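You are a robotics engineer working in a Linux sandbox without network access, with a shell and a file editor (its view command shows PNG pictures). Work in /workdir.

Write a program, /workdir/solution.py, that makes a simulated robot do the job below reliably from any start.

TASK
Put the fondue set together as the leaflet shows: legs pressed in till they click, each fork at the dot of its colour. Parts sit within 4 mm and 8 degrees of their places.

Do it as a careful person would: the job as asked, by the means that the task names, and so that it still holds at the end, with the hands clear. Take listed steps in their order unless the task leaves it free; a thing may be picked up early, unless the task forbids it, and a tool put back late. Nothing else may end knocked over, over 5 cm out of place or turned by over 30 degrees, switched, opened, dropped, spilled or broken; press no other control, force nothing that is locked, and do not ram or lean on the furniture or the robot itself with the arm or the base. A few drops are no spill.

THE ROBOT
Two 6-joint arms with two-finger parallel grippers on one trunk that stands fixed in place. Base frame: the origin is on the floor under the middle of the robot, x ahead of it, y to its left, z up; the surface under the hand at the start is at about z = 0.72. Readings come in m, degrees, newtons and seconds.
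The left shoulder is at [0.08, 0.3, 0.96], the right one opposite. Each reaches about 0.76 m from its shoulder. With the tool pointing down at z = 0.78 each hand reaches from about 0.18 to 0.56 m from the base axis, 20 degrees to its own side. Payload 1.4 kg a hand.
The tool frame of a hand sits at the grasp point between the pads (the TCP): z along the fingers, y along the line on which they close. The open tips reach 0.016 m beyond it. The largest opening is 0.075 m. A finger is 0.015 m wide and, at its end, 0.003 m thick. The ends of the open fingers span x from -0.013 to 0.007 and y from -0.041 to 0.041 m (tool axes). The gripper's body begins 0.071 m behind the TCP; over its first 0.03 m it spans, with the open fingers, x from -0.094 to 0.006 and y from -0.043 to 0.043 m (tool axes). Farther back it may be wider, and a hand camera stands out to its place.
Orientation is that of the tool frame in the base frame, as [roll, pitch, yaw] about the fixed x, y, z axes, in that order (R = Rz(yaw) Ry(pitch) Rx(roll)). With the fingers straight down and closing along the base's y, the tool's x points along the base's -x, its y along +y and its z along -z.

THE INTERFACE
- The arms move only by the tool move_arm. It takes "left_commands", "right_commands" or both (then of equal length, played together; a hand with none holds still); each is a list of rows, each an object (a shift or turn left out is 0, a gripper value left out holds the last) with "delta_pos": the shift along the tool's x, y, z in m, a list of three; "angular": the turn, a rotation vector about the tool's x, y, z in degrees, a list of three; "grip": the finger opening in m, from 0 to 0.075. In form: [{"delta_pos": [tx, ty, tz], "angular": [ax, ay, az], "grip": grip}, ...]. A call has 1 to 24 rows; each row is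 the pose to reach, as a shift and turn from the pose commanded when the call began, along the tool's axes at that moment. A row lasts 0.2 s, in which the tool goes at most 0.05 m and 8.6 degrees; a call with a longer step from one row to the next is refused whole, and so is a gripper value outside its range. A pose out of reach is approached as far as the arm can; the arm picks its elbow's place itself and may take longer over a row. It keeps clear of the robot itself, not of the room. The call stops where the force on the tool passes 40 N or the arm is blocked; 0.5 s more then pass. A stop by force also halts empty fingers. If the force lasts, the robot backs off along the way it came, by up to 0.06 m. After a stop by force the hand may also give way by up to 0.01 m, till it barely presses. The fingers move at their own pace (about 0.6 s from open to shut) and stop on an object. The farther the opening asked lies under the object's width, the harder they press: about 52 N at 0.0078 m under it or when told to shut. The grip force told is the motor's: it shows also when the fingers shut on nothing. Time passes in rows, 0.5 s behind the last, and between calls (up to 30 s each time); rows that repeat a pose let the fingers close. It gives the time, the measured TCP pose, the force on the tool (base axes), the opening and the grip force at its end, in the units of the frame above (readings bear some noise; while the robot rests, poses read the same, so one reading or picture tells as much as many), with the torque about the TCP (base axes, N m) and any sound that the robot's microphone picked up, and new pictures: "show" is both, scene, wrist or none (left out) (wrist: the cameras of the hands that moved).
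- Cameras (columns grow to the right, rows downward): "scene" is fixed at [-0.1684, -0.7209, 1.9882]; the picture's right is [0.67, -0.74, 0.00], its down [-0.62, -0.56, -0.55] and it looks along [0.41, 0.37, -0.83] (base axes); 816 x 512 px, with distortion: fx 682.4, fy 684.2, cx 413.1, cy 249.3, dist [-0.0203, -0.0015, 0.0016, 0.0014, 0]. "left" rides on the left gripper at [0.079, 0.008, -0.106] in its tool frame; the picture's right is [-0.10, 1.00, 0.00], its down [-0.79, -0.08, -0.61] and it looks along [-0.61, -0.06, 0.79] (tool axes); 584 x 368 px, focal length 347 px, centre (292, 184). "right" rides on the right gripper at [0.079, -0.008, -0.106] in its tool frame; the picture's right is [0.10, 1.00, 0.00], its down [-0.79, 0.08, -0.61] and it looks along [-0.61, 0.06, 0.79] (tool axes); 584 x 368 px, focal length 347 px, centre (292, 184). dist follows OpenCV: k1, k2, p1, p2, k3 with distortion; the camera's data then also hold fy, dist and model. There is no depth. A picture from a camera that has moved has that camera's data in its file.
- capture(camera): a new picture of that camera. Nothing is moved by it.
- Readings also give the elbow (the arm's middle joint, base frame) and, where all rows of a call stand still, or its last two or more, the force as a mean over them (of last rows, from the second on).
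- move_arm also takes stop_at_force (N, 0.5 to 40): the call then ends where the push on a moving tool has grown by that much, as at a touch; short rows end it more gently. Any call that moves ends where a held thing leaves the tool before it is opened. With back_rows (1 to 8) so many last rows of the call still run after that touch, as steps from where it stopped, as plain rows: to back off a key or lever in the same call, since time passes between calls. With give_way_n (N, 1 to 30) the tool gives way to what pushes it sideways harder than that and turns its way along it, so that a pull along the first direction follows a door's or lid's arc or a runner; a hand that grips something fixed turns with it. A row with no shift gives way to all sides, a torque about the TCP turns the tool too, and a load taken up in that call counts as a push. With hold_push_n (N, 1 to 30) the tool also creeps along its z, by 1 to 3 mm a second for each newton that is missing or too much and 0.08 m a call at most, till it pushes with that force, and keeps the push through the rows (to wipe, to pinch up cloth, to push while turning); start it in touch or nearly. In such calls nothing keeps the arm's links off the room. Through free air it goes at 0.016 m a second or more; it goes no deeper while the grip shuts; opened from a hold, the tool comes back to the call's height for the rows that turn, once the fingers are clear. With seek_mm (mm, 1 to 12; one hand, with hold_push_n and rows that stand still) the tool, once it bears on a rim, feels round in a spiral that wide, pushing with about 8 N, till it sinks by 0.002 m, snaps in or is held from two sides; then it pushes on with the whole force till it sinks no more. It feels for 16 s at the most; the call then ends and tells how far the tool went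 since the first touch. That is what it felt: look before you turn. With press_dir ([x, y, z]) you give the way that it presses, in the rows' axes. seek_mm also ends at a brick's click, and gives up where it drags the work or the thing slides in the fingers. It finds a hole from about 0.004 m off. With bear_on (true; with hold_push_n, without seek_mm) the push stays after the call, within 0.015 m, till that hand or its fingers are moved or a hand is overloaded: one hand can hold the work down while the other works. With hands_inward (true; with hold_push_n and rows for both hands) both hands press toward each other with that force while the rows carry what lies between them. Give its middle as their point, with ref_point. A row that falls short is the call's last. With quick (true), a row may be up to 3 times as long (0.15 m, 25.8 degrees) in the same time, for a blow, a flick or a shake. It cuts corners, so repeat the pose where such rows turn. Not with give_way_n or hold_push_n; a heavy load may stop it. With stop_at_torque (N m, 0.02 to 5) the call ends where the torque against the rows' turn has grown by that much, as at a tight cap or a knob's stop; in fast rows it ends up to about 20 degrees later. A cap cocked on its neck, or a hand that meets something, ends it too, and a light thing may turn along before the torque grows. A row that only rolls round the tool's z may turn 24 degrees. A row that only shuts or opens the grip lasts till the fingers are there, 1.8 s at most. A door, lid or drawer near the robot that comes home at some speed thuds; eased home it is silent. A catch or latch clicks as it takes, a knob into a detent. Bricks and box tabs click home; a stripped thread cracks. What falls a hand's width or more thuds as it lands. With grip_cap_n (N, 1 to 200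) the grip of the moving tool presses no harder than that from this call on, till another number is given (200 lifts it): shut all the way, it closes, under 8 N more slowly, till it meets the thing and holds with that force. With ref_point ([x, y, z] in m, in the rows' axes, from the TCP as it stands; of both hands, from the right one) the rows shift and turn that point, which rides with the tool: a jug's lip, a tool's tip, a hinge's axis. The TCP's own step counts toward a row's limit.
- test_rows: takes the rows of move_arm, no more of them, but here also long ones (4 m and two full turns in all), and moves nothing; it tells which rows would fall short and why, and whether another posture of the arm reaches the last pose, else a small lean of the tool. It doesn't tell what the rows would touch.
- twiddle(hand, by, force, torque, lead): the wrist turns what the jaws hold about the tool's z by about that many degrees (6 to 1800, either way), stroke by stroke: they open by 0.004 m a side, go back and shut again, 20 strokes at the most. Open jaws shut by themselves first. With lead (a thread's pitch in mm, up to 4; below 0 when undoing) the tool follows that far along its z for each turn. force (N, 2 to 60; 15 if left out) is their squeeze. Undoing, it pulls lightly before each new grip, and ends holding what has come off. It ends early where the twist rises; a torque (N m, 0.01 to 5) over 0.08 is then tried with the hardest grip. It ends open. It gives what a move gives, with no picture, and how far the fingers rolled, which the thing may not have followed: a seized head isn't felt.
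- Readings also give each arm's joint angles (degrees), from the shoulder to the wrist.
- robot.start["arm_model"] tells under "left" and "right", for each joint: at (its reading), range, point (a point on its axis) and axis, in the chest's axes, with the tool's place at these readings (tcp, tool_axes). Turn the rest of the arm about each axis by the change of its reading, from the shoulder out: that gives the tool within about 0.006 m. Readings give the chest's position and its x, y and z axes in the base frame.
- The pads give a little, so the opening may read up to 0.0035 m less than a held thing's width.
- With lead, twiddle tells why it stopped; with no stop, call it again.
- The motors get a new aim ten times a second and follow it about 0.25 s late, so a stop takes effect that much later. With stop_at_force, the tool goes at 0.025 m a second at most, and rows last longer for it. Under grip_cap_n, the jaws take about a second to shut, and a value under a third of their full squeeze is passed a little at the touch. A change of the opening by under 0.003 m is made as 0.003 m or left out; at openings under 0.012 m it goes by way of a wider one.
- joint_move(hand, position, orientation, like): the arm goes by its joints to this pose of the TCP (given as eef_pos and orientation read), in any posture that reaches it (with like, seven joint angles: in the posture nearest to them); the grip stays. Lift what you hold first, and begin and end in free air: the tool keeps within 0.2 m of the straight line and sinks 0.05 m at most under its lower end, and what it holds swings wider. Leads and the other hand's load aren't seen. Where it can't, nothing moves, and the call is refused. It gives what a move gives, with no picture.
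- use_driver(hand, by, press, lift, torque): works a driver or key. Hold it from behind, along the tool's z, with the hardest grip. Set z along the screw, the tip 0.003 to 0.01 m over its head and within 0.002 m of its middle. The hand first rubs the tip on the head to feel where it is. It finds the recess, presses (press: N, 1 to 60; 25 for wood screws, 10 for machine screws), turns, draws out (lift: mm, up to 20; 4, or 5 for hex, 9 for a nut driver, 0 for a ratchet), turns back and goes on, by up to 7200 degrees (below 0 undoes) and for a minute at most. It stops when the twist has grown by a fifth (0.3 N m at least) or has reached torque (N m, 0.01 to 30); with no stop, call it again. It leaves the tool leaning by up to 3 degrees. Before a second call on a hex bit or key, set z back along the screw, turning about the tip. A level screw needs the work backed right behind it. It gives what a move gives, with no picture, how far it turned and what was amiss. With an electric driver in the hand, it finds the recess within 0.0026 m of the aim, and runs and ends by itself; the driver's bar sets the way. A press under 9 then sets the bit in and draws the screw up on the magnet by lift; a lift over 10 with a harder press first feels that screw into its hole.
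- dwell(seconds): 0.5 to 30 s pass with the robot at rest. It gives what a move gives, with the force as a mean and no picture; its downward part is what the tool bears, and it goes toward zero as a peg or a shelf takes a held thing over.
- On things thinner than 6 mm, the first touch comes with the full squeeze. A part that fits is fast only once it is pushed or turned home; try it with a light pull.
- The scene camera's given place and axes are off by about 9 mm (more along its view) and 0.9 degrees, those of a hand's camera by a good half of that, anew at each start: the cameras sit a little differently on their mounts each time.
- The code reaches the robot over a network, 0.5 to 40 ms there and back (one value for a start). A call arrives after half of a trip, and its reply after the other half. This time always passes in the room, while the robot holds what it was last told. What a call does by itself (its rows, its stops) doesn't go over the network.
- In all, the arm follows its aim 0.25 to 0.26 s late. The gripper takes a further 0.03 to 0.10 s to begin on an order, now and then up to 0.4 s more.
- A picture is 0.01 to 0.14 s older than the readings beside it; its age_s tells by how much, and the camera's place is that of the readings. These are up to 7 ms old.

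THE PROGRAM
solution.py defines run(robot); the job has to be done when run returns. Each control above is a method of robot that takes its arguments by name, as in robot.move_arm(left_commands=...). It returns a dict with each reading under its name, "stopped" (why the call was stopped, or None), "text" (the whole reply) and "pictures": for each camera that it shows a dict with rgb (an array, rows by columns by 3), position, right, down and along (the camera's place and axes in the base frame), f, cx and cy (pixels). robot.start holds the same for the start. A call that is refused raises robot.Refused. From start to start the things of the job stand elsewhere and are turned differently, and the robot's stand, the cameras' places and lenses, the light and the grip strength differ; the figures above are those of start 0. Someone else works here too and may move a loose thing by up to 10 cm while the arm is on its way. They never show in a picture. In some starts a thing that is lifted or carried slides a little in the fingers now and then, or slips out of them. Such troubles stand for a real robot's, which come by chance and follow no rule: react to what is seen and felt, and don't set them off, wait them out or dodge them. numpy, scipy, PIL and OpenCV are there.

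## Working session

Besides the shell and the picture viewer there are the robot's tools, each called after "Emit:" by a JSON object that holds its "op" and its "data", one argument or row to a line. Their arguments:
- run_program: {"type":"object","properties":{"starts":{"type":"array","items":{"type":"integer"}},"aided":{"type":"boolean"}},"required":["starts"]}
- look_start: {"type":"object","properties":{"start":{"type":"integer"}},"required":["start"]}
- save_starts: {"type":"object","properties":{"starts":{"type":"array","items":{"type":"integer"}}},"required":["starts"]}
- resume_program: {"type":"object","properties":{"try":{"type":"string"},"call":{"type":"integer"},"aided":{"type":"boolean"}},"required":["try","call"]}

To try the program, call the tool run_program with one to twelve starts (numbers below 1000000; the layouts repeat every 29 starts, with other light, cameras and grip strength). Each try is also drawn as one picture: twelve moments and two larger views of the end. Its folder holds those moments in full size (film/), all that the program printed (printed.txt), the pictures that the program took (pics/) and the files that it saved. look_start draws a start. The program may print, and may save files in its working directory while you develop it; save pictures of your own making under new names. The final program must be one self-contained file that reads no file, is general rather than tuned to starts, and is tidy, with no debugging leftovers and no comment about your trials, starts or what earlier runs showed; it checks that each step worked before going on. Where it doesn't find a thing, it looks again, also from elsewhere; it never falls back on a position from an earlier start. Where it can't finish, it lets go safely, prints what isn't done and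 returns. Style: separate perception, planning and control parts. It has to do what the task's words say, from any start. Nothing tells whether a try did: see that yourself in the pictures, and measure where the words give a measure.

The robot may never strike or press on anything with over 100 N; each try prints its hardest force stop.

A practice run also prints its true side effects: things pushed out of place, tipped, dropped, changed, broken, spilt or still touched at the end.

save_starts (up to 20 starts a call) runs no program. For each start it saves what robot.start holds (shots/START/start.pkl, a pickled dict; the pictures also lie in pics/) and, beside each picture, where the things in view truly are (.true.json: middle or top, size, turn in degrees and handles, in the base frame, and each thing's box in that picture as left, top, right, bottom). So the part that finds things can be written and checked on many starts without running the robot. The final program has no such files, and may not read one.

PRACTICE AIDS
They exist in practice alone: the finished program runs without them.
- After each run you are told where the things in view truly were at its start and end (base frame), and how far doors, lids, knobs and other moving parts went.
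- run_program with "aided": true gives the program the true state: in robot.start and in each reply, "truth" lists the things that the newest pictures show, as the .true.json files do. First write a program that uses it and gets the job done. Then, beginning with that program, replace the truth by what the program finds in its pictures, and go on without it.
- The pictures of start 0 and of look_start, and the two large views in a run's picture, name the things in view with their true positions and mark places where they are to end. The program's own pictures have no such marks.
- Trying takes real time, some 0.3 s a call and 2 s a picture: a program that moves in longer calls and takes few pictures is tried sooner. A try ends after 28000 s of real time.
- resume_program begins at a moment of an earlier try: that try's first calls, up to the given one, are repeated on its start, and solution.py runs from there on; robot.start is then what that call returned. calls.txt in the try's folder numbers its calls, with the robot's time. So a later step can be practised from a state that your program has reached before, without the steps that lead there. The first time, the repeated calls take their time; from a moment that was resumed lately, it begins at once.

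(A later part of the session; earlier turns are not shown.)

```bash
cd /workdir && cat src/c_models.py && cat devsolution.py && cat src/devhooks.py && cat lg rw ck.py
```

```text
from b_arm import *

# =============================================================================
# The fondue set: the shapes of its parts, how they may be gripped, where they belong
# =============================================================================

TABLE, MAT = 0.720, 0.729                 # heights of the table and of the mat that the parts come on
BOARD, RAIL, RACK = 17.6, 140.0, 121.5    # mm: tops of the base's board, of its rail and of the fork rack
CENTRE = (-17.5, 0.0)                     # mm in the base's frame, whose x points at the rail
SOCKETS = [tuple(CENTRE + 68.2 * heading(a)[:2]) for a in (0, 120, 240)]
CUP_RINGS = [(x, y) for y in (-113.4, 113.4) for x in (-19.5, -104.9)]
PITCH = [36.1 * (k - 2.5) for k in range(6)]
HOLES, DOTS = [(123.7, y) for y in PITCH], [(112.3, y) for y in PITCH]
LEG_SHOULDER, FORK_TIP, FORK_TOP = 84.7, -114.5, 83.5
HANDLE_BEARING = 155.0                    # the pot's handle in the leaflet's view from above


def base_shape():
    shape, x, y = Shape(), 142.6, 147.5
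    for s, z in product((1, -1), (0, BOARD)):
        shape.line((s * x, 20 - y, z), (s * x, y - 20, z)).line((20 - x, s * y, z), (x - 20, s * y, z))
    shape.box((-x, x), (-y, y), (0, BOARD), edges=False)
    shape.tube((BOARD, BOARD + 5.3), 30.8, 27.5, CENTRE, edges="TtBb")
    for at in CUP_RINGS:
        shape.tube((BOARD, BOARD + 4.2), 26.8, 23.65, at, edges="TtBb")
    for at in SOCKETS:
        shape.tube((BOARD, BOARD + 15.2), 10.6, 6.5, at)
    shape.box((106.5, 134.7), (-125.6, 125.6), (128.5, RAIL))
    for side in ((111.8, 123.3), (-123.3, -111.8)):
        shape.box((111.8, 130.1), side, (BOARD, 128.5))
    for hole, dot in zip(HOLES, DOTS):
        shape.circle(RAIL, 4, hole).circle(RAIL + 0.3, 5, dot)
    return shape


def rack_shape():
    shape = Shape().box((-125.2, 125.2), (-13.2, 13.2), (109.5, RACK))
    for side in ((111, 122.6), (-122.6, -111)):
        shape.box(side, (-9.2, 9.2), (0, 109.5))
    return shape


def ring_shape():
    shape = Shape().tube((0, 12.3), 51.6, 45.2, edges="TtBbw")
    for angle in (0, 120, 240):
        frame = pose(rot_z(angle))
        shape.tube((0, 8.5), 8.7, 4.2, (68, 0), frame).box((50.6, 60.5), (-4.8, 4.8), (0, 8.5), frame, edges=False)
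        for y in (4.8, -4.8):
            shape.line((52, y, 8.5), (59, y, 8.5), frame=frame)
    return shape


def handle_shape():
    frame = pose(rot_y(90), (0.066, 0, 0.0565))
    return Shape().tube((0, 19.3), 5, frame=frame, edges="w").tube((19.3, 82), (7.7, 9.9), frame=frame, edges="TBw")


def pot_shape():
    return (Shape().tube((17, 76.3), 66.3, 63.6, edges="Ttbw").tube((6, 17), (55, 66.3), edges="")
            .tube((0, 6), 44, edges="").joined(HANDLE, np.eye(4)))


def guard_shape():
    return (Shape().tube((0, 3.8), 61, 55, edges="").tube((3.8, 6.4), 68.5, 55, edges="TB")
            .tube((6.4, 9), (68.5, 39.5), (55, 37), edges="").tube((7, 23.1), 39.5, 37.1, edges="Ttbw"))


BASE, RACK_SHAPE, HANDLE = base_shape(), rack_shape(), handle_shape()
BASE_BULK = base_shape().box((111.8, 130.1), (-112, 112), (BOARD, 128.5), edges=False)   # no reaching under the rail
HOLDER = Shape().tube((0, 19), 11.9, 6.75)
LEAFLET = (Shape().line((0, -214, 0), (0, 214, 0), (0, 214, 303), (0, -214, 303), (0, -214, 0), frame=pose(rot_y(28.4)))
           .box((0, 20), (-214, 214), (0, 303), pose(rot_y(28.4)), edges=False))
# These are in the rack's frame: the rack and the legs' holders are fixed to the mat.
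MAT_SHAPE = Shape().box((-139, 220), (-21, 885), (-9, 0), edges=False)
TABLE_TOP = Shape().box((-164, 700), (-290, 925), (-20, 40), edges=False)
NEXT_TABLE = Shape().box((-50, 800), (1025, 1500), (-20, 100), edges=False)
RIGHT_SIDE = (Shape().box((-900, -290), (-500, 25), (-729, 500), edges=False)
              .box((-900, 900), (-500, -310), (-729, 900), edges=False))      # the chest of drawers and the wall
RACK_FROM_BASE = np.array([-0.04, -0.43, 0])                                  # roughly
HOLDERS_AT = (0.19, 0.804, 0)
ELBOW_ROOM = Shape().tube((-50, 100), 120, edges="")      # the space that a hand needs round a part


@dataclass
class Grip:
    """A way to hold a part: the tool's pose in the part's frame, and the width between the pads."""
    tool: np.ndarray
    width: float
    cost: float


def pinch(point, azimuth, tilt, level, short=0.0, most=12.0):
    """The tool's pose when the fingertips' lowest corner is level with a point (mm) of the part.

    The upright line through that point crosses the middle of the pads so many mm higher up, or
    lies beyond their middle by short; the pads reach past it by so many mm at the most.
    """
    R = attitude(0, tilt)
    u, _, v = R @ np.insert(FINGER_PROFILE[[0, 1, 2, 3, -1]], 1, 0, axis=1).T
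    share = (v.min() + level - v) / (np.roll(v, -1) - v + 1e-9)
    crossings = (u + share * (np.roll(u, -1) - u))[(share >= 0) & (share < 1)]
    middle = np.clip(crossings.mean(), *((crossings.max() - most, np.inf) if tilt > 0 else (-np.inf, crossings.min() + most)))
    return pose(rot_z(azimuth) @ R, (np.array(point) - rot_z(azimuth) @ (middle + short * np.sign(tilt), 0, v.min())) * MM)


def grips_across(width, heights, level, tilts, lean_cost, shorts=(0,)):
    """Grips across a round part; heights maps each height of the fingertips to its cost."""
    return [Grip(pinch((0, 0, z), 0, tilt, level(z), short), width * MM,
                 cost + lean_cost * ((tilt - 10) / 30) ** 2 + 0.25 * short)
            for z, cost in heights.items() for tilt in tilts for short in shorts if not short or abs(tilt) >= 40]


def grips_at_stretch(width, top):
    """Grips on the very rim of a round part, for when the arm only just reaches it."""
    return [Grip(pinch((0, 0, top - deep), azimuth, tilt, deep, short), width * MM, 3.5 - 0.25 * deep + 0.2 * short)
            for deep, tilt, short, azimuth in product((8, 6, 4), (57, 58.5, 60), (4, 8, 12, 16), (0, 5))]


def grips_with_tips(width, heights):
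    """Grips that reach only just past the axis of a rod, and so can take it off the table."""
    grips = []
    for z, tilt in product(heights, (60, 70, 80, 90, 105, -45, -60, -75, -90, -105)):
        R = attitude(0, tilt)
        corners = np.insert(FINGER_PROFILE, 1, 0, axis=1) @ R.T
        tip = corners[np.argmax(corners[:, 0] * tilt)]
        grips.append(Grip(pose(R, ((np.sign(tilt) * (width / 2 - 2.3), 0, z) - tip) * MM), width * MM, 1.0))
    return grips


def grips_on_wall(radius, width, z, level, angles, tilts, lean_cost):
    """Grips with one finger inside a round wall and one outside."""
    return [Grip(pinch(radius * heading(angle) + UP * z, angle + way, tilt, level, most=np.inf), width * MM,
                 lean_cost * ((tilt - 10) / 30) ** 2)
            for angle in angles for way in (90, -90) for tilt in tilts]


@dataclass(eq=False)
class Kind:
    """A kind of part."""
    name: str
    shape: Shape
    grips: list
    turns: np.ndarray     # the turns about its axis that leave it looking the same
    depth: float          # how far it goes down into its place
    play: float           # how far off it may be and still go in
    colours: dict         # the least share that each of its colours has in a picture of it
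    count: int = 1
    drops: tuple = (0,)   # how far over its place it may be let go, the best first

    @property
    def is_rod(self):
        return self.name in ("leg", "fork")

    def resting(self, R, spot):
        """Its pose when it is turned like this and rests with its middle over a spot."""
        middle = R @ self.shape.bounds.mean(0)
        return pose(R, spot - middle * (1, 1, 0) - UP * (self.shape.skin @ R[2]).min())


ROUND = np.arange(0, 360, 10.0)
TILTS = (-60, -50, -40, -30, -20, -10, 0, 10, 20, 30, 40, 45, 50, 54, 57, 60)
LEANS = (-10, 5, 20, 35, 45)
KINDS = {kind.name: kind for kind in (
    Kind("burner", Shape().tube((0, 29.7), 26.05, 22.65).tube((0, 4), 22.65, edges="T"),
         grips_across(51.8, {10: 0, 17: 0.4}, lambda z: 8, TILTS, 0.5, (0, 8, 15)), ROUND, 5.3 * MM, 1.6 * MM,
         {"grey": 0.06}),
    Kind("tin", Shape().tube((0, 35.2), 21.35, edges="TBw").circle(35.4, 18.9),
         grips_across(42.7, {26.5: 0, 23: 0.8, 15: 1}, lambda z: 5, TILTS, 0.4, (0, 7)),
         ROUND, 25 * MM, 1.0 * MM, {"blue": 0.12}, drops=(0.003, 0.005, 0.007)),
    Kind("cover", Shape().tube((0, 24.9), 29.85, 26.8, edges="TBw").tube((23.9, 26.9), 28, 11.7, edges="Ttb"),
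         grips_across(59.7, {6: 0, 13: 0.4}, lambda z: 8, TILTS, 0.8, (0, 8)), ROUND, 8 * MM, 0.7 * MM, {"brass": 0.4}),
    Kind("snuffer", Shape().tube((0, 4.5), 10, edges="").tube((4.5, 7.3), 19.6, edges="TBw")
         .tube((7.3, 26), 7.3, edges="TBw"),
         grips_across(14.6, {11: 0, 15: 0.5}, lambda z: 7, TILTS, 0.5), ROUND, 4.5 * MM, 1.5 * MM, {"grey": 0.25}),
    Kind("leg", Shape().tube((0, LEG_SHOULDER), 5.7, edges="TBw").tube((LEG_SHOULDER, 96.3), 2.95, edges="Tw"),
         grips_across(11.4, {45: 0, 57: 0.1, 68: 0.4}, lambda z: 10, TILTS, 0.3) + grips_with_tips(11.4, (45, 60, 75)),
         ROUND, 15.2 * MM, 0.8 * MM, {"black": 0.4}, 3),
    Kind("cup", Shape().tube((0, 34.4), (20.5, 26.8), (17.4, 24)).tube((0, 4.6), 17.9, edges="T"),
         grips_across(53, {19: 0, 24: 0.5}, lambda z: 34 - z, TILTS, 0.3, (0, 8, 15)) + grips_at_stretch(53, 34),
         ROUND, 4.2 * MM, 3 * MM, {"green": 0.1, "grey": 0}, 4),
    Kind("fork", Shape().tube((0, FORK_TOP), (6.55, 6.85), edges="TBw").circle(65.6, 6.85).tube((-9, 0), 3.7, edges="w")
         .tube((-17, -9), (1.6, 3.7), edges="w").tube((-88, -17), 1.6, edges="w").tube((FORK_TIP, -88), 3, edges=""),
         grips_across(13.6, {18: 0.1, 33: 0, 48: 0.2}, lambda z: 10, (20, 30, 40, 50, 55, 60, 65, 70), 0.1)
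         + grips_with_tips(13.6, (20, 40, 60)), ROUND, -FORK_TIP * MM, 1.2 * MM, {"orange": 0.15}, 6),
    Kind("ring", ring_shape(), grips_on_wall(48.4, 6.4, 2.5, 9.8, (35, 48, 60, 72, 85), LEANS, 0.6),
         np.array([0, 120, 240.0]), 11.6 * MM, 1.2 * MM, {"black": 0.3}),
    Kind("pot", pot_shape(), grips_on_wall(65, 4.5, 53, 23, range(40, 321, 20), LEANS, 0.6),
         np.array([0.0]), 6 * MM, 1.2 * MM, {"grey": 0.1, "orange": 0.05}),
    Kind("guard", guard_shape(), grips_on_wall(38.3, 2.4, 12, 11, (0,), LEANS, 0.6), ROUND, 3.8 * MM, 1.5 * MM,
         {"grey": 0.25}))}


FORKS_IN_RACK = [pose(p=(x * MM, 0, RACK * MM)) for x in PITCH]
HOLDERS_IN_ROW = [pose(p=(0, y * MM, 0)) for y in (-50, 0, 50)]
FULL_RACK, FULL_HOLDERS = rack_shape(), Shape()
for _frame in FORKS_IN_RACK:
    FULL_RACK.joined(KINDS["fork"].shape, _frame)
for _frame in HOLDERS_IN_ROW:
    FULL_HOLDERS.joined(HOLDER, _frame).joined(KINDS["leg"].shape, _frame)


class Part(Body):
    """One part of the set."""

    def __init__(self, kind, T):
        super().__init__(kind.shape, T, kind.name)
        self.kind = kind
        self.origin = T           # where it was last taken from
        self.seat = None          # where it sits, once it is in its place

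    @property
    def stuck(self):
        """How far it has to be drawn along its axis to come free: a rod stands only in a hole."""
        return self.kind.depth + 0.004 if self.kind.is_rod and tilt_of(self.pose) < 25 else 0.0


def on_base(base, at, z, angle=0.0):
    """The pose of something that stands at this point (mm) of the base."""
    return base.pose @ pose(rot_z(angle), np.r_[at, z] * MM)


@dataclass(eq=False)
class Seat:
    """The place of one part: on the base or on another part, at a point (mm) and a turn in the base's axes."""
    kind: Kind
    base: Body
    bearer: Body
    at: tuple
    angle: float = 0.0
    wants: Part = None    # the part that belongs here, where not any of its kind will do

    @property
    def clear(self):
        """How far over this place a part is free of all that stands there; the tin stands out of the burner."""
        return self.kind.depth + (0.015 if self.kind.name == "cover" else 0.004)

    @property
    def pose(self):
        return pose(self.base.pose[:3, :3], self.bearer.place) @ pose(rot_z(self.angle), np.multiply(self.at, MM))

    def holds(self, T):
        """Whether a part at this pose sits well in this place."""
        turned = np.abs(wrap(yaw_of(T) - yaw_of(self.pose) - self.kind.turns)).min()
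        return norm(T[:3, 3] - self.pose[:3, 3]) < 0.0036 and tilt_of(T) < 5 and turned < 5.5


STEPS = {"burner": (None, [(*CENTRE, BOARD)]),
         "tin": ("burner", [(0, 0, 4.3)]),
         "cover": ("burner", [(0, 0, 22)]),
         "snuffer": ("cover", [(0, 0, 22.2)]),
         "leg": (None, [(*at, BOARD) for at in SOCKETS]),
         "cup": (None, [(*at, BOARD) for at in CUP_RINGS]),
         "fork": (None, [(*at, RAIL) for at in HOLES]),
         "ring": (None, [(*CENTRE, BOARD + LEG_SHOULDER)]),
         "pot": ("ring", [(0, 0, 6.3)]),
         "guard": ("pot", [(0, 0, 72.5)])}      # the leaflet's steps: what each kind of part sits on, and where


class Scene:
    """What is known of the things on the table."""

    def __init__(self):
        self.base = self.rack = self.leaflet = None
        self.holders, self.parts = [], []

    def named(self, name):
        return [part for part in self.parts if part.name == name]

    def things(self, *without):
        """The bodies that a camera can see."""
        return [body for body in (self.base, self.rack, self.leaflet, *self.holders, *self.parts)
                if body and body not in without]

    def seats(self, name):
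        """The places for the parts of one kind."""
        bearer, points = STEPS[name]
        return [Seat(KINDS[name], self.base, self.named(bearer)[0] if bearer else self.base, point,
                     HANDLE_BEARING * (name == "pot")) for point in points]

    def assembly(self):
        return [self.base, *(part for part in self.parts if part.seat)]

    def loose(self, name=None):
        """The parts, of one kind or of all, that are not in their places."""
        return [part for part in self.parts if not part.seat and name in (None, part.name)]

    def move_base(self, T):
        """Notes that the base, with all that sits on it, stands at this pose."""
        shift = pose(rot_z(yaw_of(T)), (*T[:2, 3], MAT)) @ inverse(self.base.pose)
        for body in self.assembly():
            body.pose = shift @ body.pose

    def missing(self):
        """The kinds of which not all parts have been found."""
        return [kind for kind in KINDS.values() if len(self.named(kind.name)) < kind.count]

    def ground(self, points):
        """The height of the table, the mat or the board at each of these points."""
        heights = np.full(len(points), TABLE)
        for body, shape, top in ((self.rack, MAT_SHAPE, MAT), (self.base, BASE, MAT + BOARD * MM)):
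            if body:
                local = apply(inverse(body.pose), points)[:, :2]
                heights[((local > shape.bounds[0, :2]) & (local < shape.bounds[1, :2])).all(1)] = top
        return heights

    def obstacles(self, *without):
        """The bodies that a hand has to keep clear of."""
        bodies = [Body(BASE_BULK, body.pose, body.name) if body is self.base else body for body in self.things(*without)]
        if self.rack:
            return bodies + [Body(shape, self.rack.pose) for shape in (MAT_SHAPE, NEXT_TABLE, RIGHT_SIDE)]
        return bodies + [Body(RIGHT_SIDE, pose(p=base.place + RACK_FROM_BASE)) for base in bodies]
import os;os.environ['OMP_NUM_THREADS']='1';os.environ['OPENBLAS_NUM_THREADS']='1'
import sys,shutil;sys.dont_write_bytecode=True
shutil.copytree('/workdir/src','src',dirs_exist_ok=True);sys.path.insert(0,os.path.abspath('src'))
from j_job import *
import devhooks,devcfg,traceback
cv2.setNumThreads(1);Job.MOST_TROUBLES=10
def run(robot):
    robot=devhooks.Counted(robot)
    if devcfg.RESUME:
        job,robot.count=devhooks.load(devcfg.RESUME,robot);job.link.reply=robot.start;getattr(devcfg,'patch',lambda j:0)(job)
    else: job=Job(robot)
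    devhooks.STATE['job']=job
    try: job.run()
    except SystemExit: pass
    except Exception: devhooks.log(traceback.format_exc());print(traceback.format_exc()[-150:])
import os,pickle,time,io,copy
import numpy as np
STATE={'job':None,'n':0}
def fmt(x):
    if isinstance(x,np.ndarray): return np.array2string(x,precision=1,suppress_small=True,separator=',',floatmode='fixed').replace(' ','')
    if isinstance(x,(float,np.floating)): return f'{x:.2f}'
    return str(x)
def log(*a):
    j=STATE['job']
    if j is None: print(*map(fmt,a));return
    with open('log.txt','a') as f: print(f'[{j.robot.count}]',*map(fmt,a),file=f)
def shapes():
    import c_models as M
    d={'kind:'+n:k for n,k in M.KINDS.items()};d.update({'shape:'+n:k.shape for n,k in M.KINDS.items()})
    d.update({'g:'+n:v for n,v in vars(M).items() if isinstance(v,M.Shape)});return d
def dump(obj,f,robot=None):
    ids={id(v):k for k,v in shapes().items()}
    if robot is not None: ids[id(robot)]='robot'
    class P(pickle.Pickler):
        def persistent_id(s,o): return ids.get(id(o))
    with open(f,'wb') as h: P(h).dump(obj)
def load(f,robot=None):
    d=shapes();d['robot']=robot
    class U(pickle.Unpickler):
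        def persistent_load(s,k): return d[k]
    return U(open(f,'rb')).load()
def shot(name,views,bodies,others=()):
    "keeps what a measurement saw, without the pixels"
    j=STATE['job']
    if j is None: return
    vs=[copy.copy(v) for v in views]
    import cv2
    for v in vs: v.rgb=cv2.imencode('.png',v.rgb)[1];v.kept={}
    os.makedirs('shots',exist_ok=True);STATE['n']+=1
    dump((vs,list(bodies),list(others)),f'shots/{j.robot.count:04d}_{name}.pkl')
def checkpoint(name):
    j=STATE['job']
    if j is None: return
    j.link.reply=j.robot.dwell(seconds=.5);dump((j,j.robot.count),f'ck_{j.robot.count}.pkl',j.robot);log('CHECKPOINT',name,'cpu',round(time.process_time()),'t',round(j.link.reply['t']))
    import devcfg
    if getattr(devcfg,'STOP',None)==name: raise SystemExit
class Counted:
    def __init__(s,robot): s.r=robot;s.count=0;s.start=robot.start;s.Refused=robot.Refused
    def __getattr__(s,n):
        f=getattr(s.r,n)
        def g(*a,**k):
            s.count+=1;r=f(*a,**k)
            if n!='capture':
                with open('raw.txt','a') as h: print(s.count,n,{x:y for x,y in k.items() if 'commands' not in x},[(x[:1],len(y)) for x,y in k.items() if 'commands' in x],r.get('stopped'),'|',' ; '.join(l for l in r.get('text','').split('\n') if not any(w in l[:40] for w in ('chest','elbow','joints allow','joint angles','wrist_torque','orientation'))),file=h)
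            return r
        return g
#!/bin/bash
# lg RUN [pattern]: condensed log
f=$(ls -d /workdir/runs/$1*|head -1)/log.txt
grep -E "${2:-====|hover|pressed|pecked|FOUND|clicked|down|PLACED|Trouble|Error|line [0-9]+|caps|missing}" $f | sed 's/ bias.*//' | cut -c1-${3:-130}
#!/bin/bash
# rw RUN from to side: condensed raw readings
f=$(ls -d /workdir/runs/$1*|head -1)/raw.txt
python3 - "$f" $2 $3 ${4:-right} <<'P'
import sys,re
f,a,b,s=sys.argv[1],int(sys.argv[2]),int(sys.argv[3]),sys.argv[4]
for l in open(f):
    n=int(l.split()[0])
    if a<=n<=b:
        g=lambda k:(re.search(s+'_'+k+r': (\[.*?\]|\S+)',l) or [0,''])[1].replace(' ','')
        h=l.split('|')[0];x=re.findall(r'heard[^;]*|out of reach[^;]*',l)
        print(n,re.sub(r", 'press_dir': \[.*?\]",'',h[len(str(n))+10:]).replace("'",'').replace(' ','')[:60],g('eef_pos'),g('force'),g('finger_gap'),*[y[:60] for y in x])
P
from show import *
class R: count=0
def job(d,n):
    j=devhooks.load(glob.glob(f'runs/{d}*/ck_{n}.pkl')[0],R())[0];return j
def gaps(j,a,tool=None):
    r=j.room(a);t=a.tool if tool is None else tool
    out=[(round(Room([b],-9).clearance(a.side,t[None],a.gap)[0]*1000),b.name) for b in r.bodies];return [o for o in out if o[0]<25]
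```

```bash
cd /workdir && cat src/e_perception.py
```

```text
from c_models import *
from d_edges import *

# =============================================================================
# Perception: finding the camera's seat, the base and the parts
# =============================================================================

LIKELY, SURE = 0.5, 0.6      # shares of a body's edges that have to show


def find_mount(side, picture, gap):
    """Where a hand's camera truly sits, from the outline of the fingers in its picture."""
    view, hand = View(picture, np.eye(4)), Body(finger_outline(gap), inverse(CAMERA_MOUNT[side]))
    expected, shifts = hand.pose, lattice(0.013, (0.0012, 0.001, 0.0012), hand.pose[:3, :3])
    hand.pose = shifted(hand.pose, shifts[Trace(view, hand).scan(shifts).argmax()])
    fit([(view, hand)], {hand: (expected, spread(5, 0.35))}, reaches=(2, 1.5, 1, 1))
    return inverse(hand.pose)


def support(views, body, others=()):
    """The share of a body's edges that the views show, in their weakest direction, and the edges' length."""
    found, length = np.array([Trace(view, body, others).support() for view in views]).transpose(1, 0, 2)
    mean = found.sum() / (length.sum() + 1e-9)
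    weakest = ((found + 5 * mean) / (length + 5)).min(1)
    weights = np.sqrt(length.sum(1))
    return float(weakest @ weights / (weights.sum() + 1e-9)), float(length.sum() / 3)


def orient(view, bodies, reach, others=()):
    """Finds the camera's pose, within a reach, from bodies that stand still. Returns its covariance, or None."""
    expected, others = view.pose, [*bodies, *others]
    bodies = [body for body in bodies if view.inside(view.project(body.skin[::5])[0]).any()]
    step, swing = (0.002, round(reach / 0.014) * 2) if reach > 0.01 else (0.001, 0)
    rolls, shifts = range(-swing, swing + 1, 2), lattice((reach, reach, min(reach, 0.012)), (step, step, 3 * step), expected[:3, :3])
    best = -np.inf, expected
    for roll in rolls:
        view.pose = expected @ pose(rot_z(roll))
        traces = [trace for trace in (Trace(view.shrunk(2), body, others) for body in bodies) if len(trace) > 10]
        if traces:
            scores = sum(trace.scan(shifts) for trace in traces) * (1 - 0.15 * (norm(shifts, axis=1) / shifts.max()) ** 2)
            best = max(best, (scores.max(), shifted(view.pose, -shifts[scores.argmax()])), key=lambda b: b[0])
    view.pose = best[1]
    covariance = fit([(view, body) for body in bodies], {view: (expected, spread(reach / 3 / MM, reach / 0.01))},
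                     others, (5, 4, 3, 2, 1.5, 1) if reach > 0.01 else (3, 2, 1.5, 1))
    shares, lengths = np.reshape([support([view], body, others) for body in bodies], (-1, 2)).T
    if lengths.sum() > 60 and shares @ lengths > 0.45 * lengths.sum():
        return covariance[view]
    view.pose = expected
    return None


def track(views, part, others, reach, angle, poses=()):
    """Fits a part that lies at its last pose, or else within a reach of it or of one of some others.

    Returns the share of its edges that show; None if the views could hardly show any.
    """
    expected, best = part.pose, (-1.0, None)
    if sum(Trace(view, part, others).project()[2].sum() for view in views) < 20:
        return None
    step = np.maximum(np.divide(reach, 7), MM)
    coarse = [view.shrunk(int(np.clip(1.4 * step.max() * view.f / norm(view.place - part.middle), 1, 4))) for view in views]
    scanned, near, wide = likeliest(coarse, part, [expected, *poses], lattice(reach, step), others), (3, 2, 1.5, 1), (6, 4, 3, 2, 1.5, 1)
    for start, reaches, doubt in ((expected, near, 0), (scanned, near, 0.05), (expected, wide, 0.08), (scanned, wide, 0.08)):
        if reaches is near or best[0] < SURE:
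            part.pose = start
            fit([(view, part) for view in views], {part: (start, spread(0.4 * np.divide(reach, MM), angle))}, others, reaches)
            best = max(best, (support(views, part, others)[0] - doubt, part.pose), key=lambda b: b[0])
    part.pose = best[1]
    if len(part.kind.turns) == len(ROUND):
        part.pose = pose(align(expected[:3, 2], part.pose[:3, 2]) @ expected[:3, :3], part.place)
    return best[0]


def guesses(views, shape, centre, reach, yaws, count):
    """The likeliest places of a large upright body near a point, from shrunk views."""
    small, shifts, found = [view.shrunk(3) for view in views], lattice((0.04, 0.04, 0), 0.005), []
    for tile, yaw in product(lattice((*reach, 0), 0.08), yaws):
        body = Body(shape, pose(rot_z(yaw), centre + tile))
        traces = [trace for trace in (Trace(view, body) for view in small) if len(trace) > 20]
        if traces:
            scores = sum(trace.scan(shifts, 200) for trace in traces)
            found.append((scores.max(), shifted(body.pose, shifts[scores.argmax()])))
    best = []
    for _, T in sorted(found, key=lambda f: -f[0]):
        if len(best) < count and all(distance > 0.03 or angle > 12 for distance, angle in (apart(T, B) for B in best)):
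            best.append(T)
    return best


def find_base(view):
    """The base, as one picture of a camera that is not yet calibrated shows it, or None."""
    expected, best = view.pose, (0, None)
    for T in guesses([view], BASE, np.array([0.43, -0.06, MAT]), (0.09, 0.17), range(0, 360, 6), 5):
        base = Body(BASE, T, "base")
        if orient(view, [base], 0.04) is not None:
            share, length = support([view], base)
            T = expected @ inverse(view.pose) @ T
            if share > 0.62 and length > 250 and share * length > best[0]:
                best = share * length, Body(BASE, pose(rot_z(yaw_of(T)), (*T[:2, 3], MAT)), "base")
        view.pose = expected
    return best[1]


def table_tint(views, base):
    """The tint of the bare table round the base."""
    points = lattice((0.25, 0.42, 0), 0.012) + (0.52, base.place[1], MAT)
    tints = np.vstack([view.shrunk(2).tints(points[view.sees(points, [base])]) for view in views])
    return np.median(tints[tints[:, 2] > np.median(tints[:, 2]) - 0.7], axis=0)


def colours(tints):
    """Which of these tints count as each colour."""
    warm, green, light = tints.T
    return {"blue": warm < -0.8, "grey": (warm > -0.8) & (warm < -0.27), "black": light < -0.8,
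            "green": (green > 0.07 + 0.25 * np.maximum(warm, 0)) & (warm < 0.65),
            "brass": (warm > 0.35) & (green > 0.12), "orange": (warm > 0.2) & (green < 0.01)}


def has_its_colours(views, part, others):
    inner = part.middle + 0.93 * (part.skin - part.middle)
    tints = np.vstack([view.tints(inner[view.sees(inner, others)]) for view in views])
    found = colours(tints)
    return len(tints) > 20 and all(found[name].mean() >= share for name, share in part.kind.colours.items())


def best_views(views, body, others, count):
    """The views that show the most of a body, the nearer ones counting more."""
    points = body.skin[::max(1, len(body.shape.skin) // 25)]
    worth = np.array([view.sees(points, others).mean() ** 2 / norm(view.place - body.middle) for view in views])
    return [views[k] for k in np.argsort(-worth)[:count] if worth[k] > 0.15 * worth.max()]


def fit_loosely(views, body, prior, others):
    """Fits a body to views whose poses are each a little off. Returns its support, and the views as moved."""
    views = [copy(view) for view in views]
    fit([(view, body) for view in views],
        {body: (body.pose, prior), **{view: (view.pose, spread(1.5, 0.25)) for view in views}}, others)
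    share, length = support(views, body, others)
    return share * min(1.0, length / 60), views


def likeliest(views, body, poses, shifts, others):
    """The best of these poses of a body, each after the best of the shifts."""
    best = -np.inf, body.pose
    for T in poses:
        traces = [trace for trace in (Trace(view, body.at(T), others) for view in views) if len(trace) > 5]
        if traces:
            scores = sum(trace.scan(shifts, 60) for trace in traces) / np.sqrt(sum(t.project()[2].sum() for t in traces) + 20)
            if scores.max() > best[0]:
                best = scores.max(), shifted(T, shifts[scores.argmax()])
    return best[1]


def find_fixture(views, others, shape, T, reach, swing):
    """The pose of a large upright body that stands within this reach and swing of a pose, or None."""
    body, best = Body(shape, T), (0.4, None)
    views = best_views(views, body, others, 8)
    for body.pose in guesses(views, shape, body.place, reach, yaw_of(T) + np.arange(-swing, swing + 1, 3), 3):
        share = fit_loosely(best_views(views, body, others, 6), body, spread(5, (0.3, 0.3, 3)), others)[0]
        best = max(best, (share, pose(rot_z(yaw_of(body.pose)), (*body.place[:2], T[2, 3]))), key=lambda b: b[0])
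    return best[1]


def find_fixtures(views, scene):
    """Adds to the scene the rack with its forks, the holders with their legs and the leaflet, if the views show them."""
    rack = find_fixture(views, scene.things(), FULL_RACK, pose(p=(0.39, -0.54, MAT)), (0.09, 0.09), 9)
    holders = None if rack is None else find_fixture(views, scene.things(), FULL_HOLDERS, rack @ pose(p=HOLDERS_AT), (0, 0), 3)
    if holders is not None:
        scene.rack = Body(RACK_SHAPE, rack, "rack")
        scene.holders = [Body(HOLDER, holders @ T, "holder") for T in HOLDERS_IN_ROW]
        scene.parts += [Part(KINDS["fork"], rack @ T) for T in FORKS_IN_RACK]
        scene.parts += [Part(KINDS["leg"], holder.pose) for holder in scene.holders]
        leaflet = find_fixture(views, scene.things(), LEAFLET, rack @ pose(p=(0.32, 0.16, TABLE - MAT)), (0.09, 0.09), 18)
        scene.leaflet = None if leaflet is None else Body(LEAFLET, leaflet, "leaflet")


class ColourMap:
    """For each cell of the table, the share of the views that see each colour at a height above it."""

    CELL = 0.005

    def __init__(self, views, scene, height):
        xs, ys = np.arange(0.13, 0.86, self.CELL), np.arange(-0.74, 0.46, self.CELL)
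        self.cells = np.stack(np.meshgrid(xs, ys, [0.0], indexing="ij"), -1)[:, :, 0]
        points = self.cells.reshape(-1, 3)
        points[:, 2] = scene.ground(points)
        on_board, points, total = points[:, 2] > MAT + MM, points + UP * height, np.zeros(len(points))
        free = TABLE_TOP.distance(apply(inverse(scene.rack.pose), points)) < 0.008
        if scene.leaflet:
            free &= LEAFLET.distance(apply(inverse(scene.leaflet.pose), points)) > 0.01
        shares = {name: np.zeros(len(points)) for name in colours(np.zeros((0, 3)))}
        for view in views:
            seen = free & view.sees(points, scene.things())
            weight = (0.3 / norm(points[seen] - view.place, axis=1)) ** 2
            total[seen] += weight
            for name, found in colours(view.shrunk(2).tints(points[seen])).items():
                shares[name][seen] += weight * found
        shares["orange"][on_board] = 0
        self.shares = {name: (share / (total + 0.1)).reshape(len(xs), -1) for name, share in shares.items()}
        self.known = (total / (total + 0.1)).reshape(len(xs), -1)

    def spots(self, kind, attitudes):
        """Places where a patch of a kind's size and colours stands out, the clearest first."""
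        share = sum(self.shares[name] for name in kind.colours)
        half = int(kind.shape.radius / self.CELL) + 4
        under = lattice((half * self.CELL, half * self.CELL, 0), self.CELL) - UP * 0.3
        scores = np.zeros_like(share)
        for R in attitudes:
            back = inverse(pose(R, -R @ kind.shape.bounds.mean(0)))
            patch = kind.shape.hides(apply(back, UP * 50), apply(back, under)).reshape(2 * half + 1, -1).astype(np.float32)
            around = cv2.dilate(patch, np.ones((7, 7))) - cv2.dilate(patch, np.ones((3, 3)))
            inside, outside, known = (cv2.filter2D(image, -1, mask / mask.sum())
                                      for image, mask in ((share, patch), (share, around), (self.known, around)))
            scores = np.maximum(scores, inside - outside / (known + 0.02))
        peaks = (scores >= cv2.dilate(scores, np.ones((half | 1, half | 1)))) & (scores > 0.09)
        return self.cells[peaks][np.argsort(-scores[peaks])]


def attitudes(kind, fallen):
    """Groups of the ways in which a part may stand, or lie once it has fallen over."""
    turns = list(rot_z([0] if len(kind.turns) == len(ROUND) else np.arange(0, 360 / len(kind.turns), 10)))
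    if not fallen:
        tilts = (14, 27) if len(turns) == 1 else (12,)
        return [turns, [turn(heading(yaw) * tilt) @ R for tilt in tilts for yaw in range(0, 360, 60) for R in turns]]
    on_side, upside_down = [rot_z(yaw) @ rot_y(90) for yaw in range(0, 360, 15)], [R @ rot_y(180) for R in turns]
    return [on_side] if kind.is_rod else [upside_down] if kind.shape.radius > 0.06 else [on_side, upside_down]


def recognise(views, scene, kind, poses, reach, grounded=True):
    """The support for a part of this kind within a reach of one of these poses, and that part."""
    part, others = Part(kind, poses[0]), scene.things()
    chosen = best_views(views, part, others, 5)
    if not chosen:
        return 0.0, part
    part.pose = likeliest([view.shrunk(2) for view in chosen[:4]], part, poses,
                          lattice((reach, reach, 0.005), (0.003, 0.003, 0.005)), others)
    share, moved = fit_loosely(chosen, part, spread(5, 12), others)
    if kind.name == "pot" and share > 0.4:
        part.pose = likeliest([view.shrunk(2) for view in best_views(views, part, others, 10)], Body(HANDLE, part.pose),
                              part.pose @ pose(rot_z(np.arange(0, 360, 4))), lattice(0, 1), others)
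        share, moved = fit_loosely(chosen, part, spread(5, 12), others)
    hover = (part.skin[:, 2] - scene.ground(part.skin)).min() * grounded
    clash = min(body.shape.distance(apply(inverse(body.pose), part.skin)).min() for body in others)
    if share < LIKELY or abs(hover) > 0.012 or clash < -0.006 or not has_its_colours(moved, part, others):
        return 0.0, part
    sight = unit(np.mean([unit(part.middle - view.place) for view in chosen], axis=0))
    part.pose = shifted(part.pose, sight * hover / max(-sight[2], 0.5))
    return share, part


def recognise_at(views, scene, kind, spots, fallen, reach=None):
    """The best supported part of this kind that stands, or has fallen over, at one of these spots."""
    best = 0.0, None
    for ways, spot in product(attitudes(kind, fallen), spots):
        if best[0] < SURE:
            poses = [kind.resting(R, spot) for R in ways]
            best = max(best, recognise(views, scene, kind, poses, reach or 0.013 + 0.17 * kind.shape.radius), key=lambda b: b[0])
    return best


def candidates(views, scene, kind, colour_map, fallen, wanted):
    """The supports and the parts of one kind that the views show where the map has its colours, the surest first."""
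    spots = [spot for spot in colour_map.spots(kind, attitudes(kind, fallen)[0])
             if all(norm((spot - part.middle)[:2]) > 0.02 and
                    part.shape.distance(apply(inverse(part.pose), [spot + UP * 0.012]))[0] > 0.01 for part in scene.parts)]
    found = []
    for spot in spots[:wanted + 7]:
        if sum(share > SURE for share, _ in found) < wanted:
            share, part = recognise_at(views, scene, kind, [spot], fallen)
            if share > LIKELY and all(norm(part.middle - rival.middle) > 0.02 for _, rival in found):
                found.append((share, part))
    return sorted(found, key=lambda f: -f[0])[:wanted]


def find_parts(views, scene):
    """Adds to the scene the missing parts that the views show standing on the table."""
    maps = {}
    for name in ("pot", "guard", "ring", "cover", "tin", "cup", "burner", "snuffer"):
        kind, height = KINDS[name], 0.04 if name == "pot" else 0.012
        if kind in scene.missing():
            maps[height] = maps.get(height) or ColourMap(views, scene, height)
            scene.parts += [part for _, part in candidates(views, scene, kind, maps[height], False, kind.count - len(scene.named(name)))]


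def find_again(views, scene, kind, poses):
    """The support and the pose of a part that has got away: at one of some poses, under the first of them, or anywhere."""
    def findings():
        for T in poses:
            yield recognise(views, scene, kind, [T], 0.012, False)
        colour_map = ColourMap(views, scene, 0.04 if kind.name == "pot" else 0.012)
        spots = np.array(sorted(lattice((0.05, 0.05, 0), 0.05), key=norm)) + Body(kind.shape, poses[0]).middle
        spots[:, 2] = scene.ground(spots)
        for fallen in (True,) if kind.is_rod else (False, True):
            yield from candidates(views, scene, kind, colour_map, fallen, 1)
            yield recognise_at(views, scene, kind, spots, fallen, 0.027)

    best = 0.0, None
    for share, part in findings():
        log('  finding', share, part and part.place / MM, part and tilt_of(part.pose))  # dev
        if share > best[0]:
            best = share, part.pose
        if share > SURE:
            break
    return best


def tint_of(view, points, others):
    """The colour that a view shows at these points, as one tint, or None."""
    seen = view.sees(points, others)
    return np.median(view.tints(points[seen]), axis=0) if seen.sum() >= 4 else None


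def cap_tint(view, fork, others):
    toward = unit(apply(inverse(fork.pose), view.place) * (1, 1, 0))
    points = [rot_z(angle) @ toward * 7 + UP * z for angle in (-30, -10, 10, 30) for z in (70, 73, 76, 79)]
    return tint_of(view, apply(fork.pose, np.array(points) * MM), others)


def dot_tint(view, base, dot, others):
    return tint_of(view, apply(on_base(base, dot, RAIL + 0.5), lattice((0.002, 0.002, 0), MM)), others)


def match_colours(caps, dots):
    """For each dot, the number of the cap that has its colour."""
    caps, dots = (np.subtract(tints, np.mean(tints, axis=0)) * (1, 1.5, 0.6) for tints in (caps, dots))
    return linear_sum_assignment(((dots[:, None] - caps) ** 2).sum(2))[1]
```

```bash
cd /workdir && cat src/d_edges.py && cat sub.py && cat show.py && cat build.py
```

```text
from a_geometry import *

# =============================================================================
# Perception: fitting shapes to the edges in pictures
# =============================================================================

EDGE_STRENGTH = 0.045     # relative brightness change per pixel at which an edge counts half
SLOPE_UNIT = 1 / 8192
DIRECTIONS = 12


class View(Body):
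    """One picture, with the camera's pose and the bodies that may block its sight."""

    def __init__(self, picture, T, screens=(), wood=np.zeros(3)):
        super().__init__(None, T, "camera")
        self.rgb = np.ascontiguousarray(picture["rgb"])
        self.f = picture["f"]
        self.centre = np.array([picture["cx"], picture["cy"]]) - 0.5
        self.size = np.array(self.rgb.shape[1::-1])
        self.screens = list(screens)      # (shape, pose in the camera's frame, margin)
        self.wood = wood                  # the tint that the table has for this camera
        self.kept = {}                    # what has been worked out from the picture, shared with copies

    def shrunk(self, factor):
        """This view at a lower resolution, in which a rougher guess still meets the edges."""
        if factor not in self.kept:
            rgb = cv2.resize(self.rgb, None, fx=1 / factor, fy=1 / factor, interpolation=cv2.INTER_AREA)
            cx, cy = (self.centre + 0.5) / factor
            self.kept[factor] = View({"rgb": rgb, "f": self.f / factor, "cx": cx, "cy": cy}, self.pose, self.screens)
        self.kept[factor].pose, self.kept[factor].wood = self.pose, self.wood
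        return self.kept[factor]

    @property
    def slopes(self):
        """Relative gradients along x and y of the brightness and of two colour contrasts."""
        if "slopes" not in self.kept:
            image = cv2.GaussianBlur(self.rgb.astype(np.float32), (0, 0), 0.7)
            level = cv2.GaussianBlur(image, (0, 0), 3) + 14
            mix = np.array([[1 / 3, 1 / 3, 1 / 3], [0.8, 0, -0.8], [-0.75, 1.5, -0.75]], np.float32)
            self.kept["slopes"] = [cv2.transform(cv2.Sobel(image, -1, *order) / (8 * SLOPE_UNIT * level), mix)
                                   .astype(np.int16) for order in ((1, 0), (0, 1))]
        return self.kept["slopes"]

    @property
    def energy(self):
        """One map for each edge direction: high near such an edge, about zero in clutter."""
        if "energy" not in self.kept:
            gx, gy = (slope * np.float32(SLOPE_UNIT) for slope in self.slopes)
            xx, xy, yy = (gx * gx).sum(2), (gx * gy).sum(2), (gy * gy).sum(2)
            total = xx + yy + 1e-12
            strength = total / (total + EDGE_STRENGTH ** 2)
            maps = []
            for angle in np.pi * np.arange(DIRECTIONS) / DIRECTIONS:
                c, s = np.float32(np.cos(angle)), np.float32(np.sin(angle))
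                part = ((c * c * xx + 2 * c * s * xy + s * s * yy) / total) ** 2
                maps.append(cv2.GaussianBlur(part * part * strength, (0, 0), 1.3))
            maps = np.array(maps)
            self.kept["energy"] = np.pad(np.round(120 * (maps - maps.mean(0))).astype(np.int8), ((0, 0), (1, 1), (1, 1)))
        return self.kept["energy"]

    def project(self, points):
        """Pixels and depths of points in the world."""
        p = (np.asarray(points) - self.pose[:3, 3]) @ self.pose[:3, :3]
        depth = np.maximum(p[..., 2], 1e-3)
        return self.centre + self.f * p[..., :2] / depth[..., None], depth

    def inside(self, pixels, border=3):
        return np.all((pixels > border) & (pixels < self.size - 1 - border), axis=-1)

    def sees(self, points, bodies=()):
        """Which world points are in the picture, and hidden neither by a hand nor by the bodies."""
        pixels, depth = self.project(points)
        seen = self.inside(pixels) & (depth > 0.02)
        blockers = [(Body(shape, self.pose @ T), margin) for shape, T, margin in self.screens]
        rays = unit(points - self.place)
        for body, margin in blockers + [(body, -0.3 * MM) for body in bodies]:
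            middle, radius = body.middle - self.place, body.shape.radius + 2 * MM
            near = seen & (rays @ middle > (np.sqrt(middle @ middle - radius ** 2) if norm(middle) > radius else -np.inf))
            if near.any():
                back = inverse(body.pose)
                seen[near] = ~body.shape.hides(apply(back, self.place), apply(back, points[near]), margin)
        return seen

    def tints(self, points):
        """How much redder than blue, greener than purple and brighter than the table these points look."""
        columns, rows = np.clip(np.round(self.project(points)[0]).astype(int), 0, self.size - 1).T
        red, green, blue = np.log(self.rgb[rows, columns].T + 4.0)
        return np.c_[red - blue, green - (red + blue) / 2, (red + green + blue) / 3] - self.wood


def sample(image, pixels):
    return cv2.remap(image, pixels.astype(np.float32), None, cv2.INTER_LINEAR, borderMode=cv2.BORDER_REPLICATE)


class Trace:
    """The edge points of one body that one view should show."""

    def __init__(self, view, body, others=(), keep=None):
        self.view, self.body = view, body
        points, tangents, spacing = body.shape.outline(apply(inverse(body.pose), view.pose[:3, 3]))
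        seen = np.ones(len(points), bool) if keep is None else keep(points)
        seen[seen] = view.sees(apply(body.pose, points[seen]), [body, *(b for b in others if b is not body)])
        self.points, self.tangents, self.spacing = points[seen], tangents[seen], spacing[seen]
        pixels, _, share = self.project()
        cells = np.unique((pixels // 4) @ (1, 1000), return_inverse=True)[1]
        self.spacing = self.spacing / np.maximum(np.bincount(cells, share)[cells] / 1.9, 1)     # edges that coincide count once

    def __len__(self):
        return len(self.points)

    def project(self):
        """Pixels, normals in the picture, and each point's share of the edge (1 for 3 pixels)."""
        world = apply(self.body.pose, self.points)
        pixels = self.view.project(world)[0]
        along = self.view.project(world + self.tangents @ self.body.pose[:3, :3].T * 1e-4)[0] - pixels
        share = np.minimum(norm(along, axis=1) * self.spacing / 3e-4, 1.5)
        along = unit(along)
        return pixels, np.c_[-along[:, 1], along[:, 0]], share * self.view.inside(pixels)

    def match(self, reach):
        """For each point: how far off along its normal an edge lies, and how well that is supported."""
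        pixels, normals, share = self.project()
        stride = 0.5 if reach < 2.5 else 1.0
        steps = np.arange(-np.ceil(2.5 * reach + 1), np.ceil(2.5 * reach + 1) + 0.1, stride)
        line = pixels[:, None] + steps[:, None] * normals[:, None]
        across, change = np.c_[normals[:, 1], -normals[:, 0]][:, None], 0
        gx, gy = self.view.slopes
        for k in (-1.2, 0, 1.2):
            at = line + k * across
            change = change + sample(gx, at) * normals[:, None, :1] + sample(gy, at) * normals[:, None, 1:]
        size = norm(change, axis=2) * (SLOPE_UNIT / 3)
        before, here, after = size[:, :-2], size[:, 1:-1], size[:, 2:]
        bend = np.minimum(before - 2 * here + after, -1e-9)
        offsets = steps[1:-1] + stride * np.clip(0.5 * (before - after) / bend, -1, 1)
        strength = (here > before) * (here >= after) * here ** 2 / (here ** 2 + EDGE_STRENGTH ** 2)
        belief = strength * np.exp(-0.5 * (offsets / reach) ** 2)
        odds = belief ** 2
        offset = (odds * offsets).sum(1) / (odds.sum(1) + 1e-12)
        return offset, belief.max(1), normals, share

    def support(self, reach=1.0):
        """The length of edge that is found and that is expected, across each of six directions."""
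        if not len(self):
            return np.zeros((2, 6))
        _, belief, normals, share = self.match(reach)
        across = share[:, None] * (normals @ heading(np.arange(0, 180, 30.0))[:, :2].T) ** 2
        return np.array([belief @ across, across.sum(0)])

    def scan(self, shifts, most=120):
        """The edge energy that the body would collect after each of these shifts in the world."""
        _, normals, share = self.project()
        pick = slice(None, None, max(1, len(self) // most))
        bins = np.round(np.arctan2(normals[pick, 1], normals[pick, 0]) / np.pi * DIRECTIONS).astype(int) % DIRECTIONS
        view = self.view
        points = ((apply(self.body.pose, self.points[pick]) - view.pose[:3, 3]) @ view.pose[:3, :3]).astype(np.float32)
        x, y, z = (points[:, k] + (shifts @ view.pose[:3, k]).astype(np.float32)[:, None] for k in range(3))
        scale = np.float32(view.f) / np.maximum(z, np.float32(0.01))
        u, v = (np.clip(w * scale + np.float32(c + 1.5), 0, n + 1).astype(np.int32)
                for w, c, n in zip((x, y), view.centre, view.size))
        return view.energy[bins, v, u] @ share[pick].astype(np.float32) * (share.sum() / (120 * share[pick].sum() + 1e-9))

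    def equations(self, reach):
        """Weighted offsets and how they change with a step of the body and of the camera."""
        offset, belief, normals, share = self.match(reach)
        view, world = self.view, apply(self.body.pose, self.points)
        p = (world - view.pose[:3, 3]) @ view.pose[:3, :3]
        local = np.c_[normals, -(normals * p[:, :2]).sum(1) / p[:, 2]] * (view.f / p[:, 2:])
        g = local @ view.pose[:3, :3].T
        weight = np.sqrt(share * belief) / (0.6 + 0.7 * reach)
        of_body = np.c_[g, np.cross(world - self.body.pose[:3, 3], g)]
        of_camera = -np.c_[g, np.cross(world - view.pose[:3, 3], g)]
        return offset * weight, of_body * weight[:, None], of_camera * weight[:, None]


def spread(shift, angle):
    """Weights of a prior that allows this shift (mm) and turn (degrees), each one number or three."""
    return np.diag(1 / np.r_[np.broadcast_to(shift, 3) * MM, np.radians(np.broadcast_to(angle, 3))])


def fit(pairs, priors, others=(), reaches=(4, 2.5, 1.5, 1, 1)):
    """Moves the bodies and cameras that have a prior till the edges of (view, body) pairs match.

    priors maps each of them to (expected pose, weights). Returns each one's covariance.
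    """
    slot = {body: slice(6 * i, 6 * i + 6) for i, body in enumerate(priors)}
    for n, reach in enumerate(reaches):
        if n in (0, len(reaches) // 2):
            traces = [t for t in (Trace(*pair[:2], others, *pair[2:]) for pair in pairs) if len(t)]
        for _ in range(2):
            H, b = np.zeros((6 * len(slot),) * 2), np.zeros(6 * len(slot))
            for body, (expected, weights) in priors.items():
                H[slot[body], slot[body]] += weights.T @ weights
                b[slot[body]] += weights.T @ weights @ step_between(body.pose, expected)
            for trace in traces:
                offset, *slopes = trace.equations(reach)
                parts = [(slot[k], J) for k, J in zip((trace.body, trace.view), slopes) if k in slot]
                for i, J in parts:
                    b[i] += J.T @ offset
                    for j, K in parts:
                        H[i, j] += J.T @ K
            step = np.linalg.solve(H, b)
            for body, i in slot.items():
                body.pose = nudged(body.pose, step[i])
    covariance = np.linalg.inv(H)
    return {body: covariance[i, i] for body, i in slot.items()}
def sub(f,a,b,n=1):
    f='/workdir/src/'+f+'.py';s=open(f).read();assert a in s,(f,a);open(f,'w').write(s.replace(a,b,n))
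def between(f,a,b,new):
    "replace from marker a up to (not including) marker b (None: end)"
    f='/workdir/src/'+f+'.py';s=open(f).read();i=s.index(a);j=s.index(b,i+1) if b else len(s);open(f,'w').write(s[:i]+new+s[j:])
import os;os.environ['OMP_NUM_THREADS']='1'
import sys;sys.path.insert(0,'/workdir/src')
from j_job import *
from tools import draw,mont
import devhooks,glob
np.set_printoptions(precision=2,suppress=True,linewidth=170)
def pixels(d,v): v.rgb=cv2.imdecode(v.rgb,1)
def get(d,n):
    d=glob.glob(f'runs/{d}*')[0] if not d.startswith('runs') else d
    f=glob.glob(f'{d}/shots/{int(n):04d}_*.pkl')[0];V,B,O=devhooks.load(f)
    for v in V: pixels(d,v)
    return V,B,O,os.path.basename(f)[:-4]
if __name__=='__main__':
    # show.py RUN zoom n1 n2 ...   (zoom 1 = whole picture)
    d=sys.argv[1];z=int(sys.argv[2]);ims=[];lab=[]
    for n in sys.argv[3:]:
        V,B,O,name=get(d,n)
        for v in V: ims.append(draw(v,B,O,z,(440,368) if z>1 else None));lab.append(name+v.tag[1][0])
    mont(ims,3 if z>1 else 2,'v/a.png',1,lab)
"""Joins src/ into one file: python3 build.py OUT"""
import re,sys
mods='a_geometry b_arm c_models d_edges e_perception f_planning g_control h_eyes i_hands j_job'.split()
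head=open('/workdir/src/head.txt').read();parts=[]
for m in mods:
    L=[l for l in open(f'/workdir/src/{m}.py').read().split('\n') if not re.match(r'from [a-j]_\w+ import \*',l) and not l.endswith('# dev')]
    parts.append('\n'.join(L).replace('#final ','').strip('\n'))
s=head+'\n\n\n'.join(parts)+'\n\n\ndef run(robot):\n    cv2.setNumThreads(1)\n    Job(robot).run()\n'
s=re.sub(r'\n{4,}','\n\n\n',s)
assert not re.search(r'\b(log|shot|checkpoint)\(',s.replace('np.log(','')) and 'dev' not in s
compile(s,'solution.py','exec');open(sys.argv[1],'w').write(s);print(len(s.split('\n')),'lines')
```

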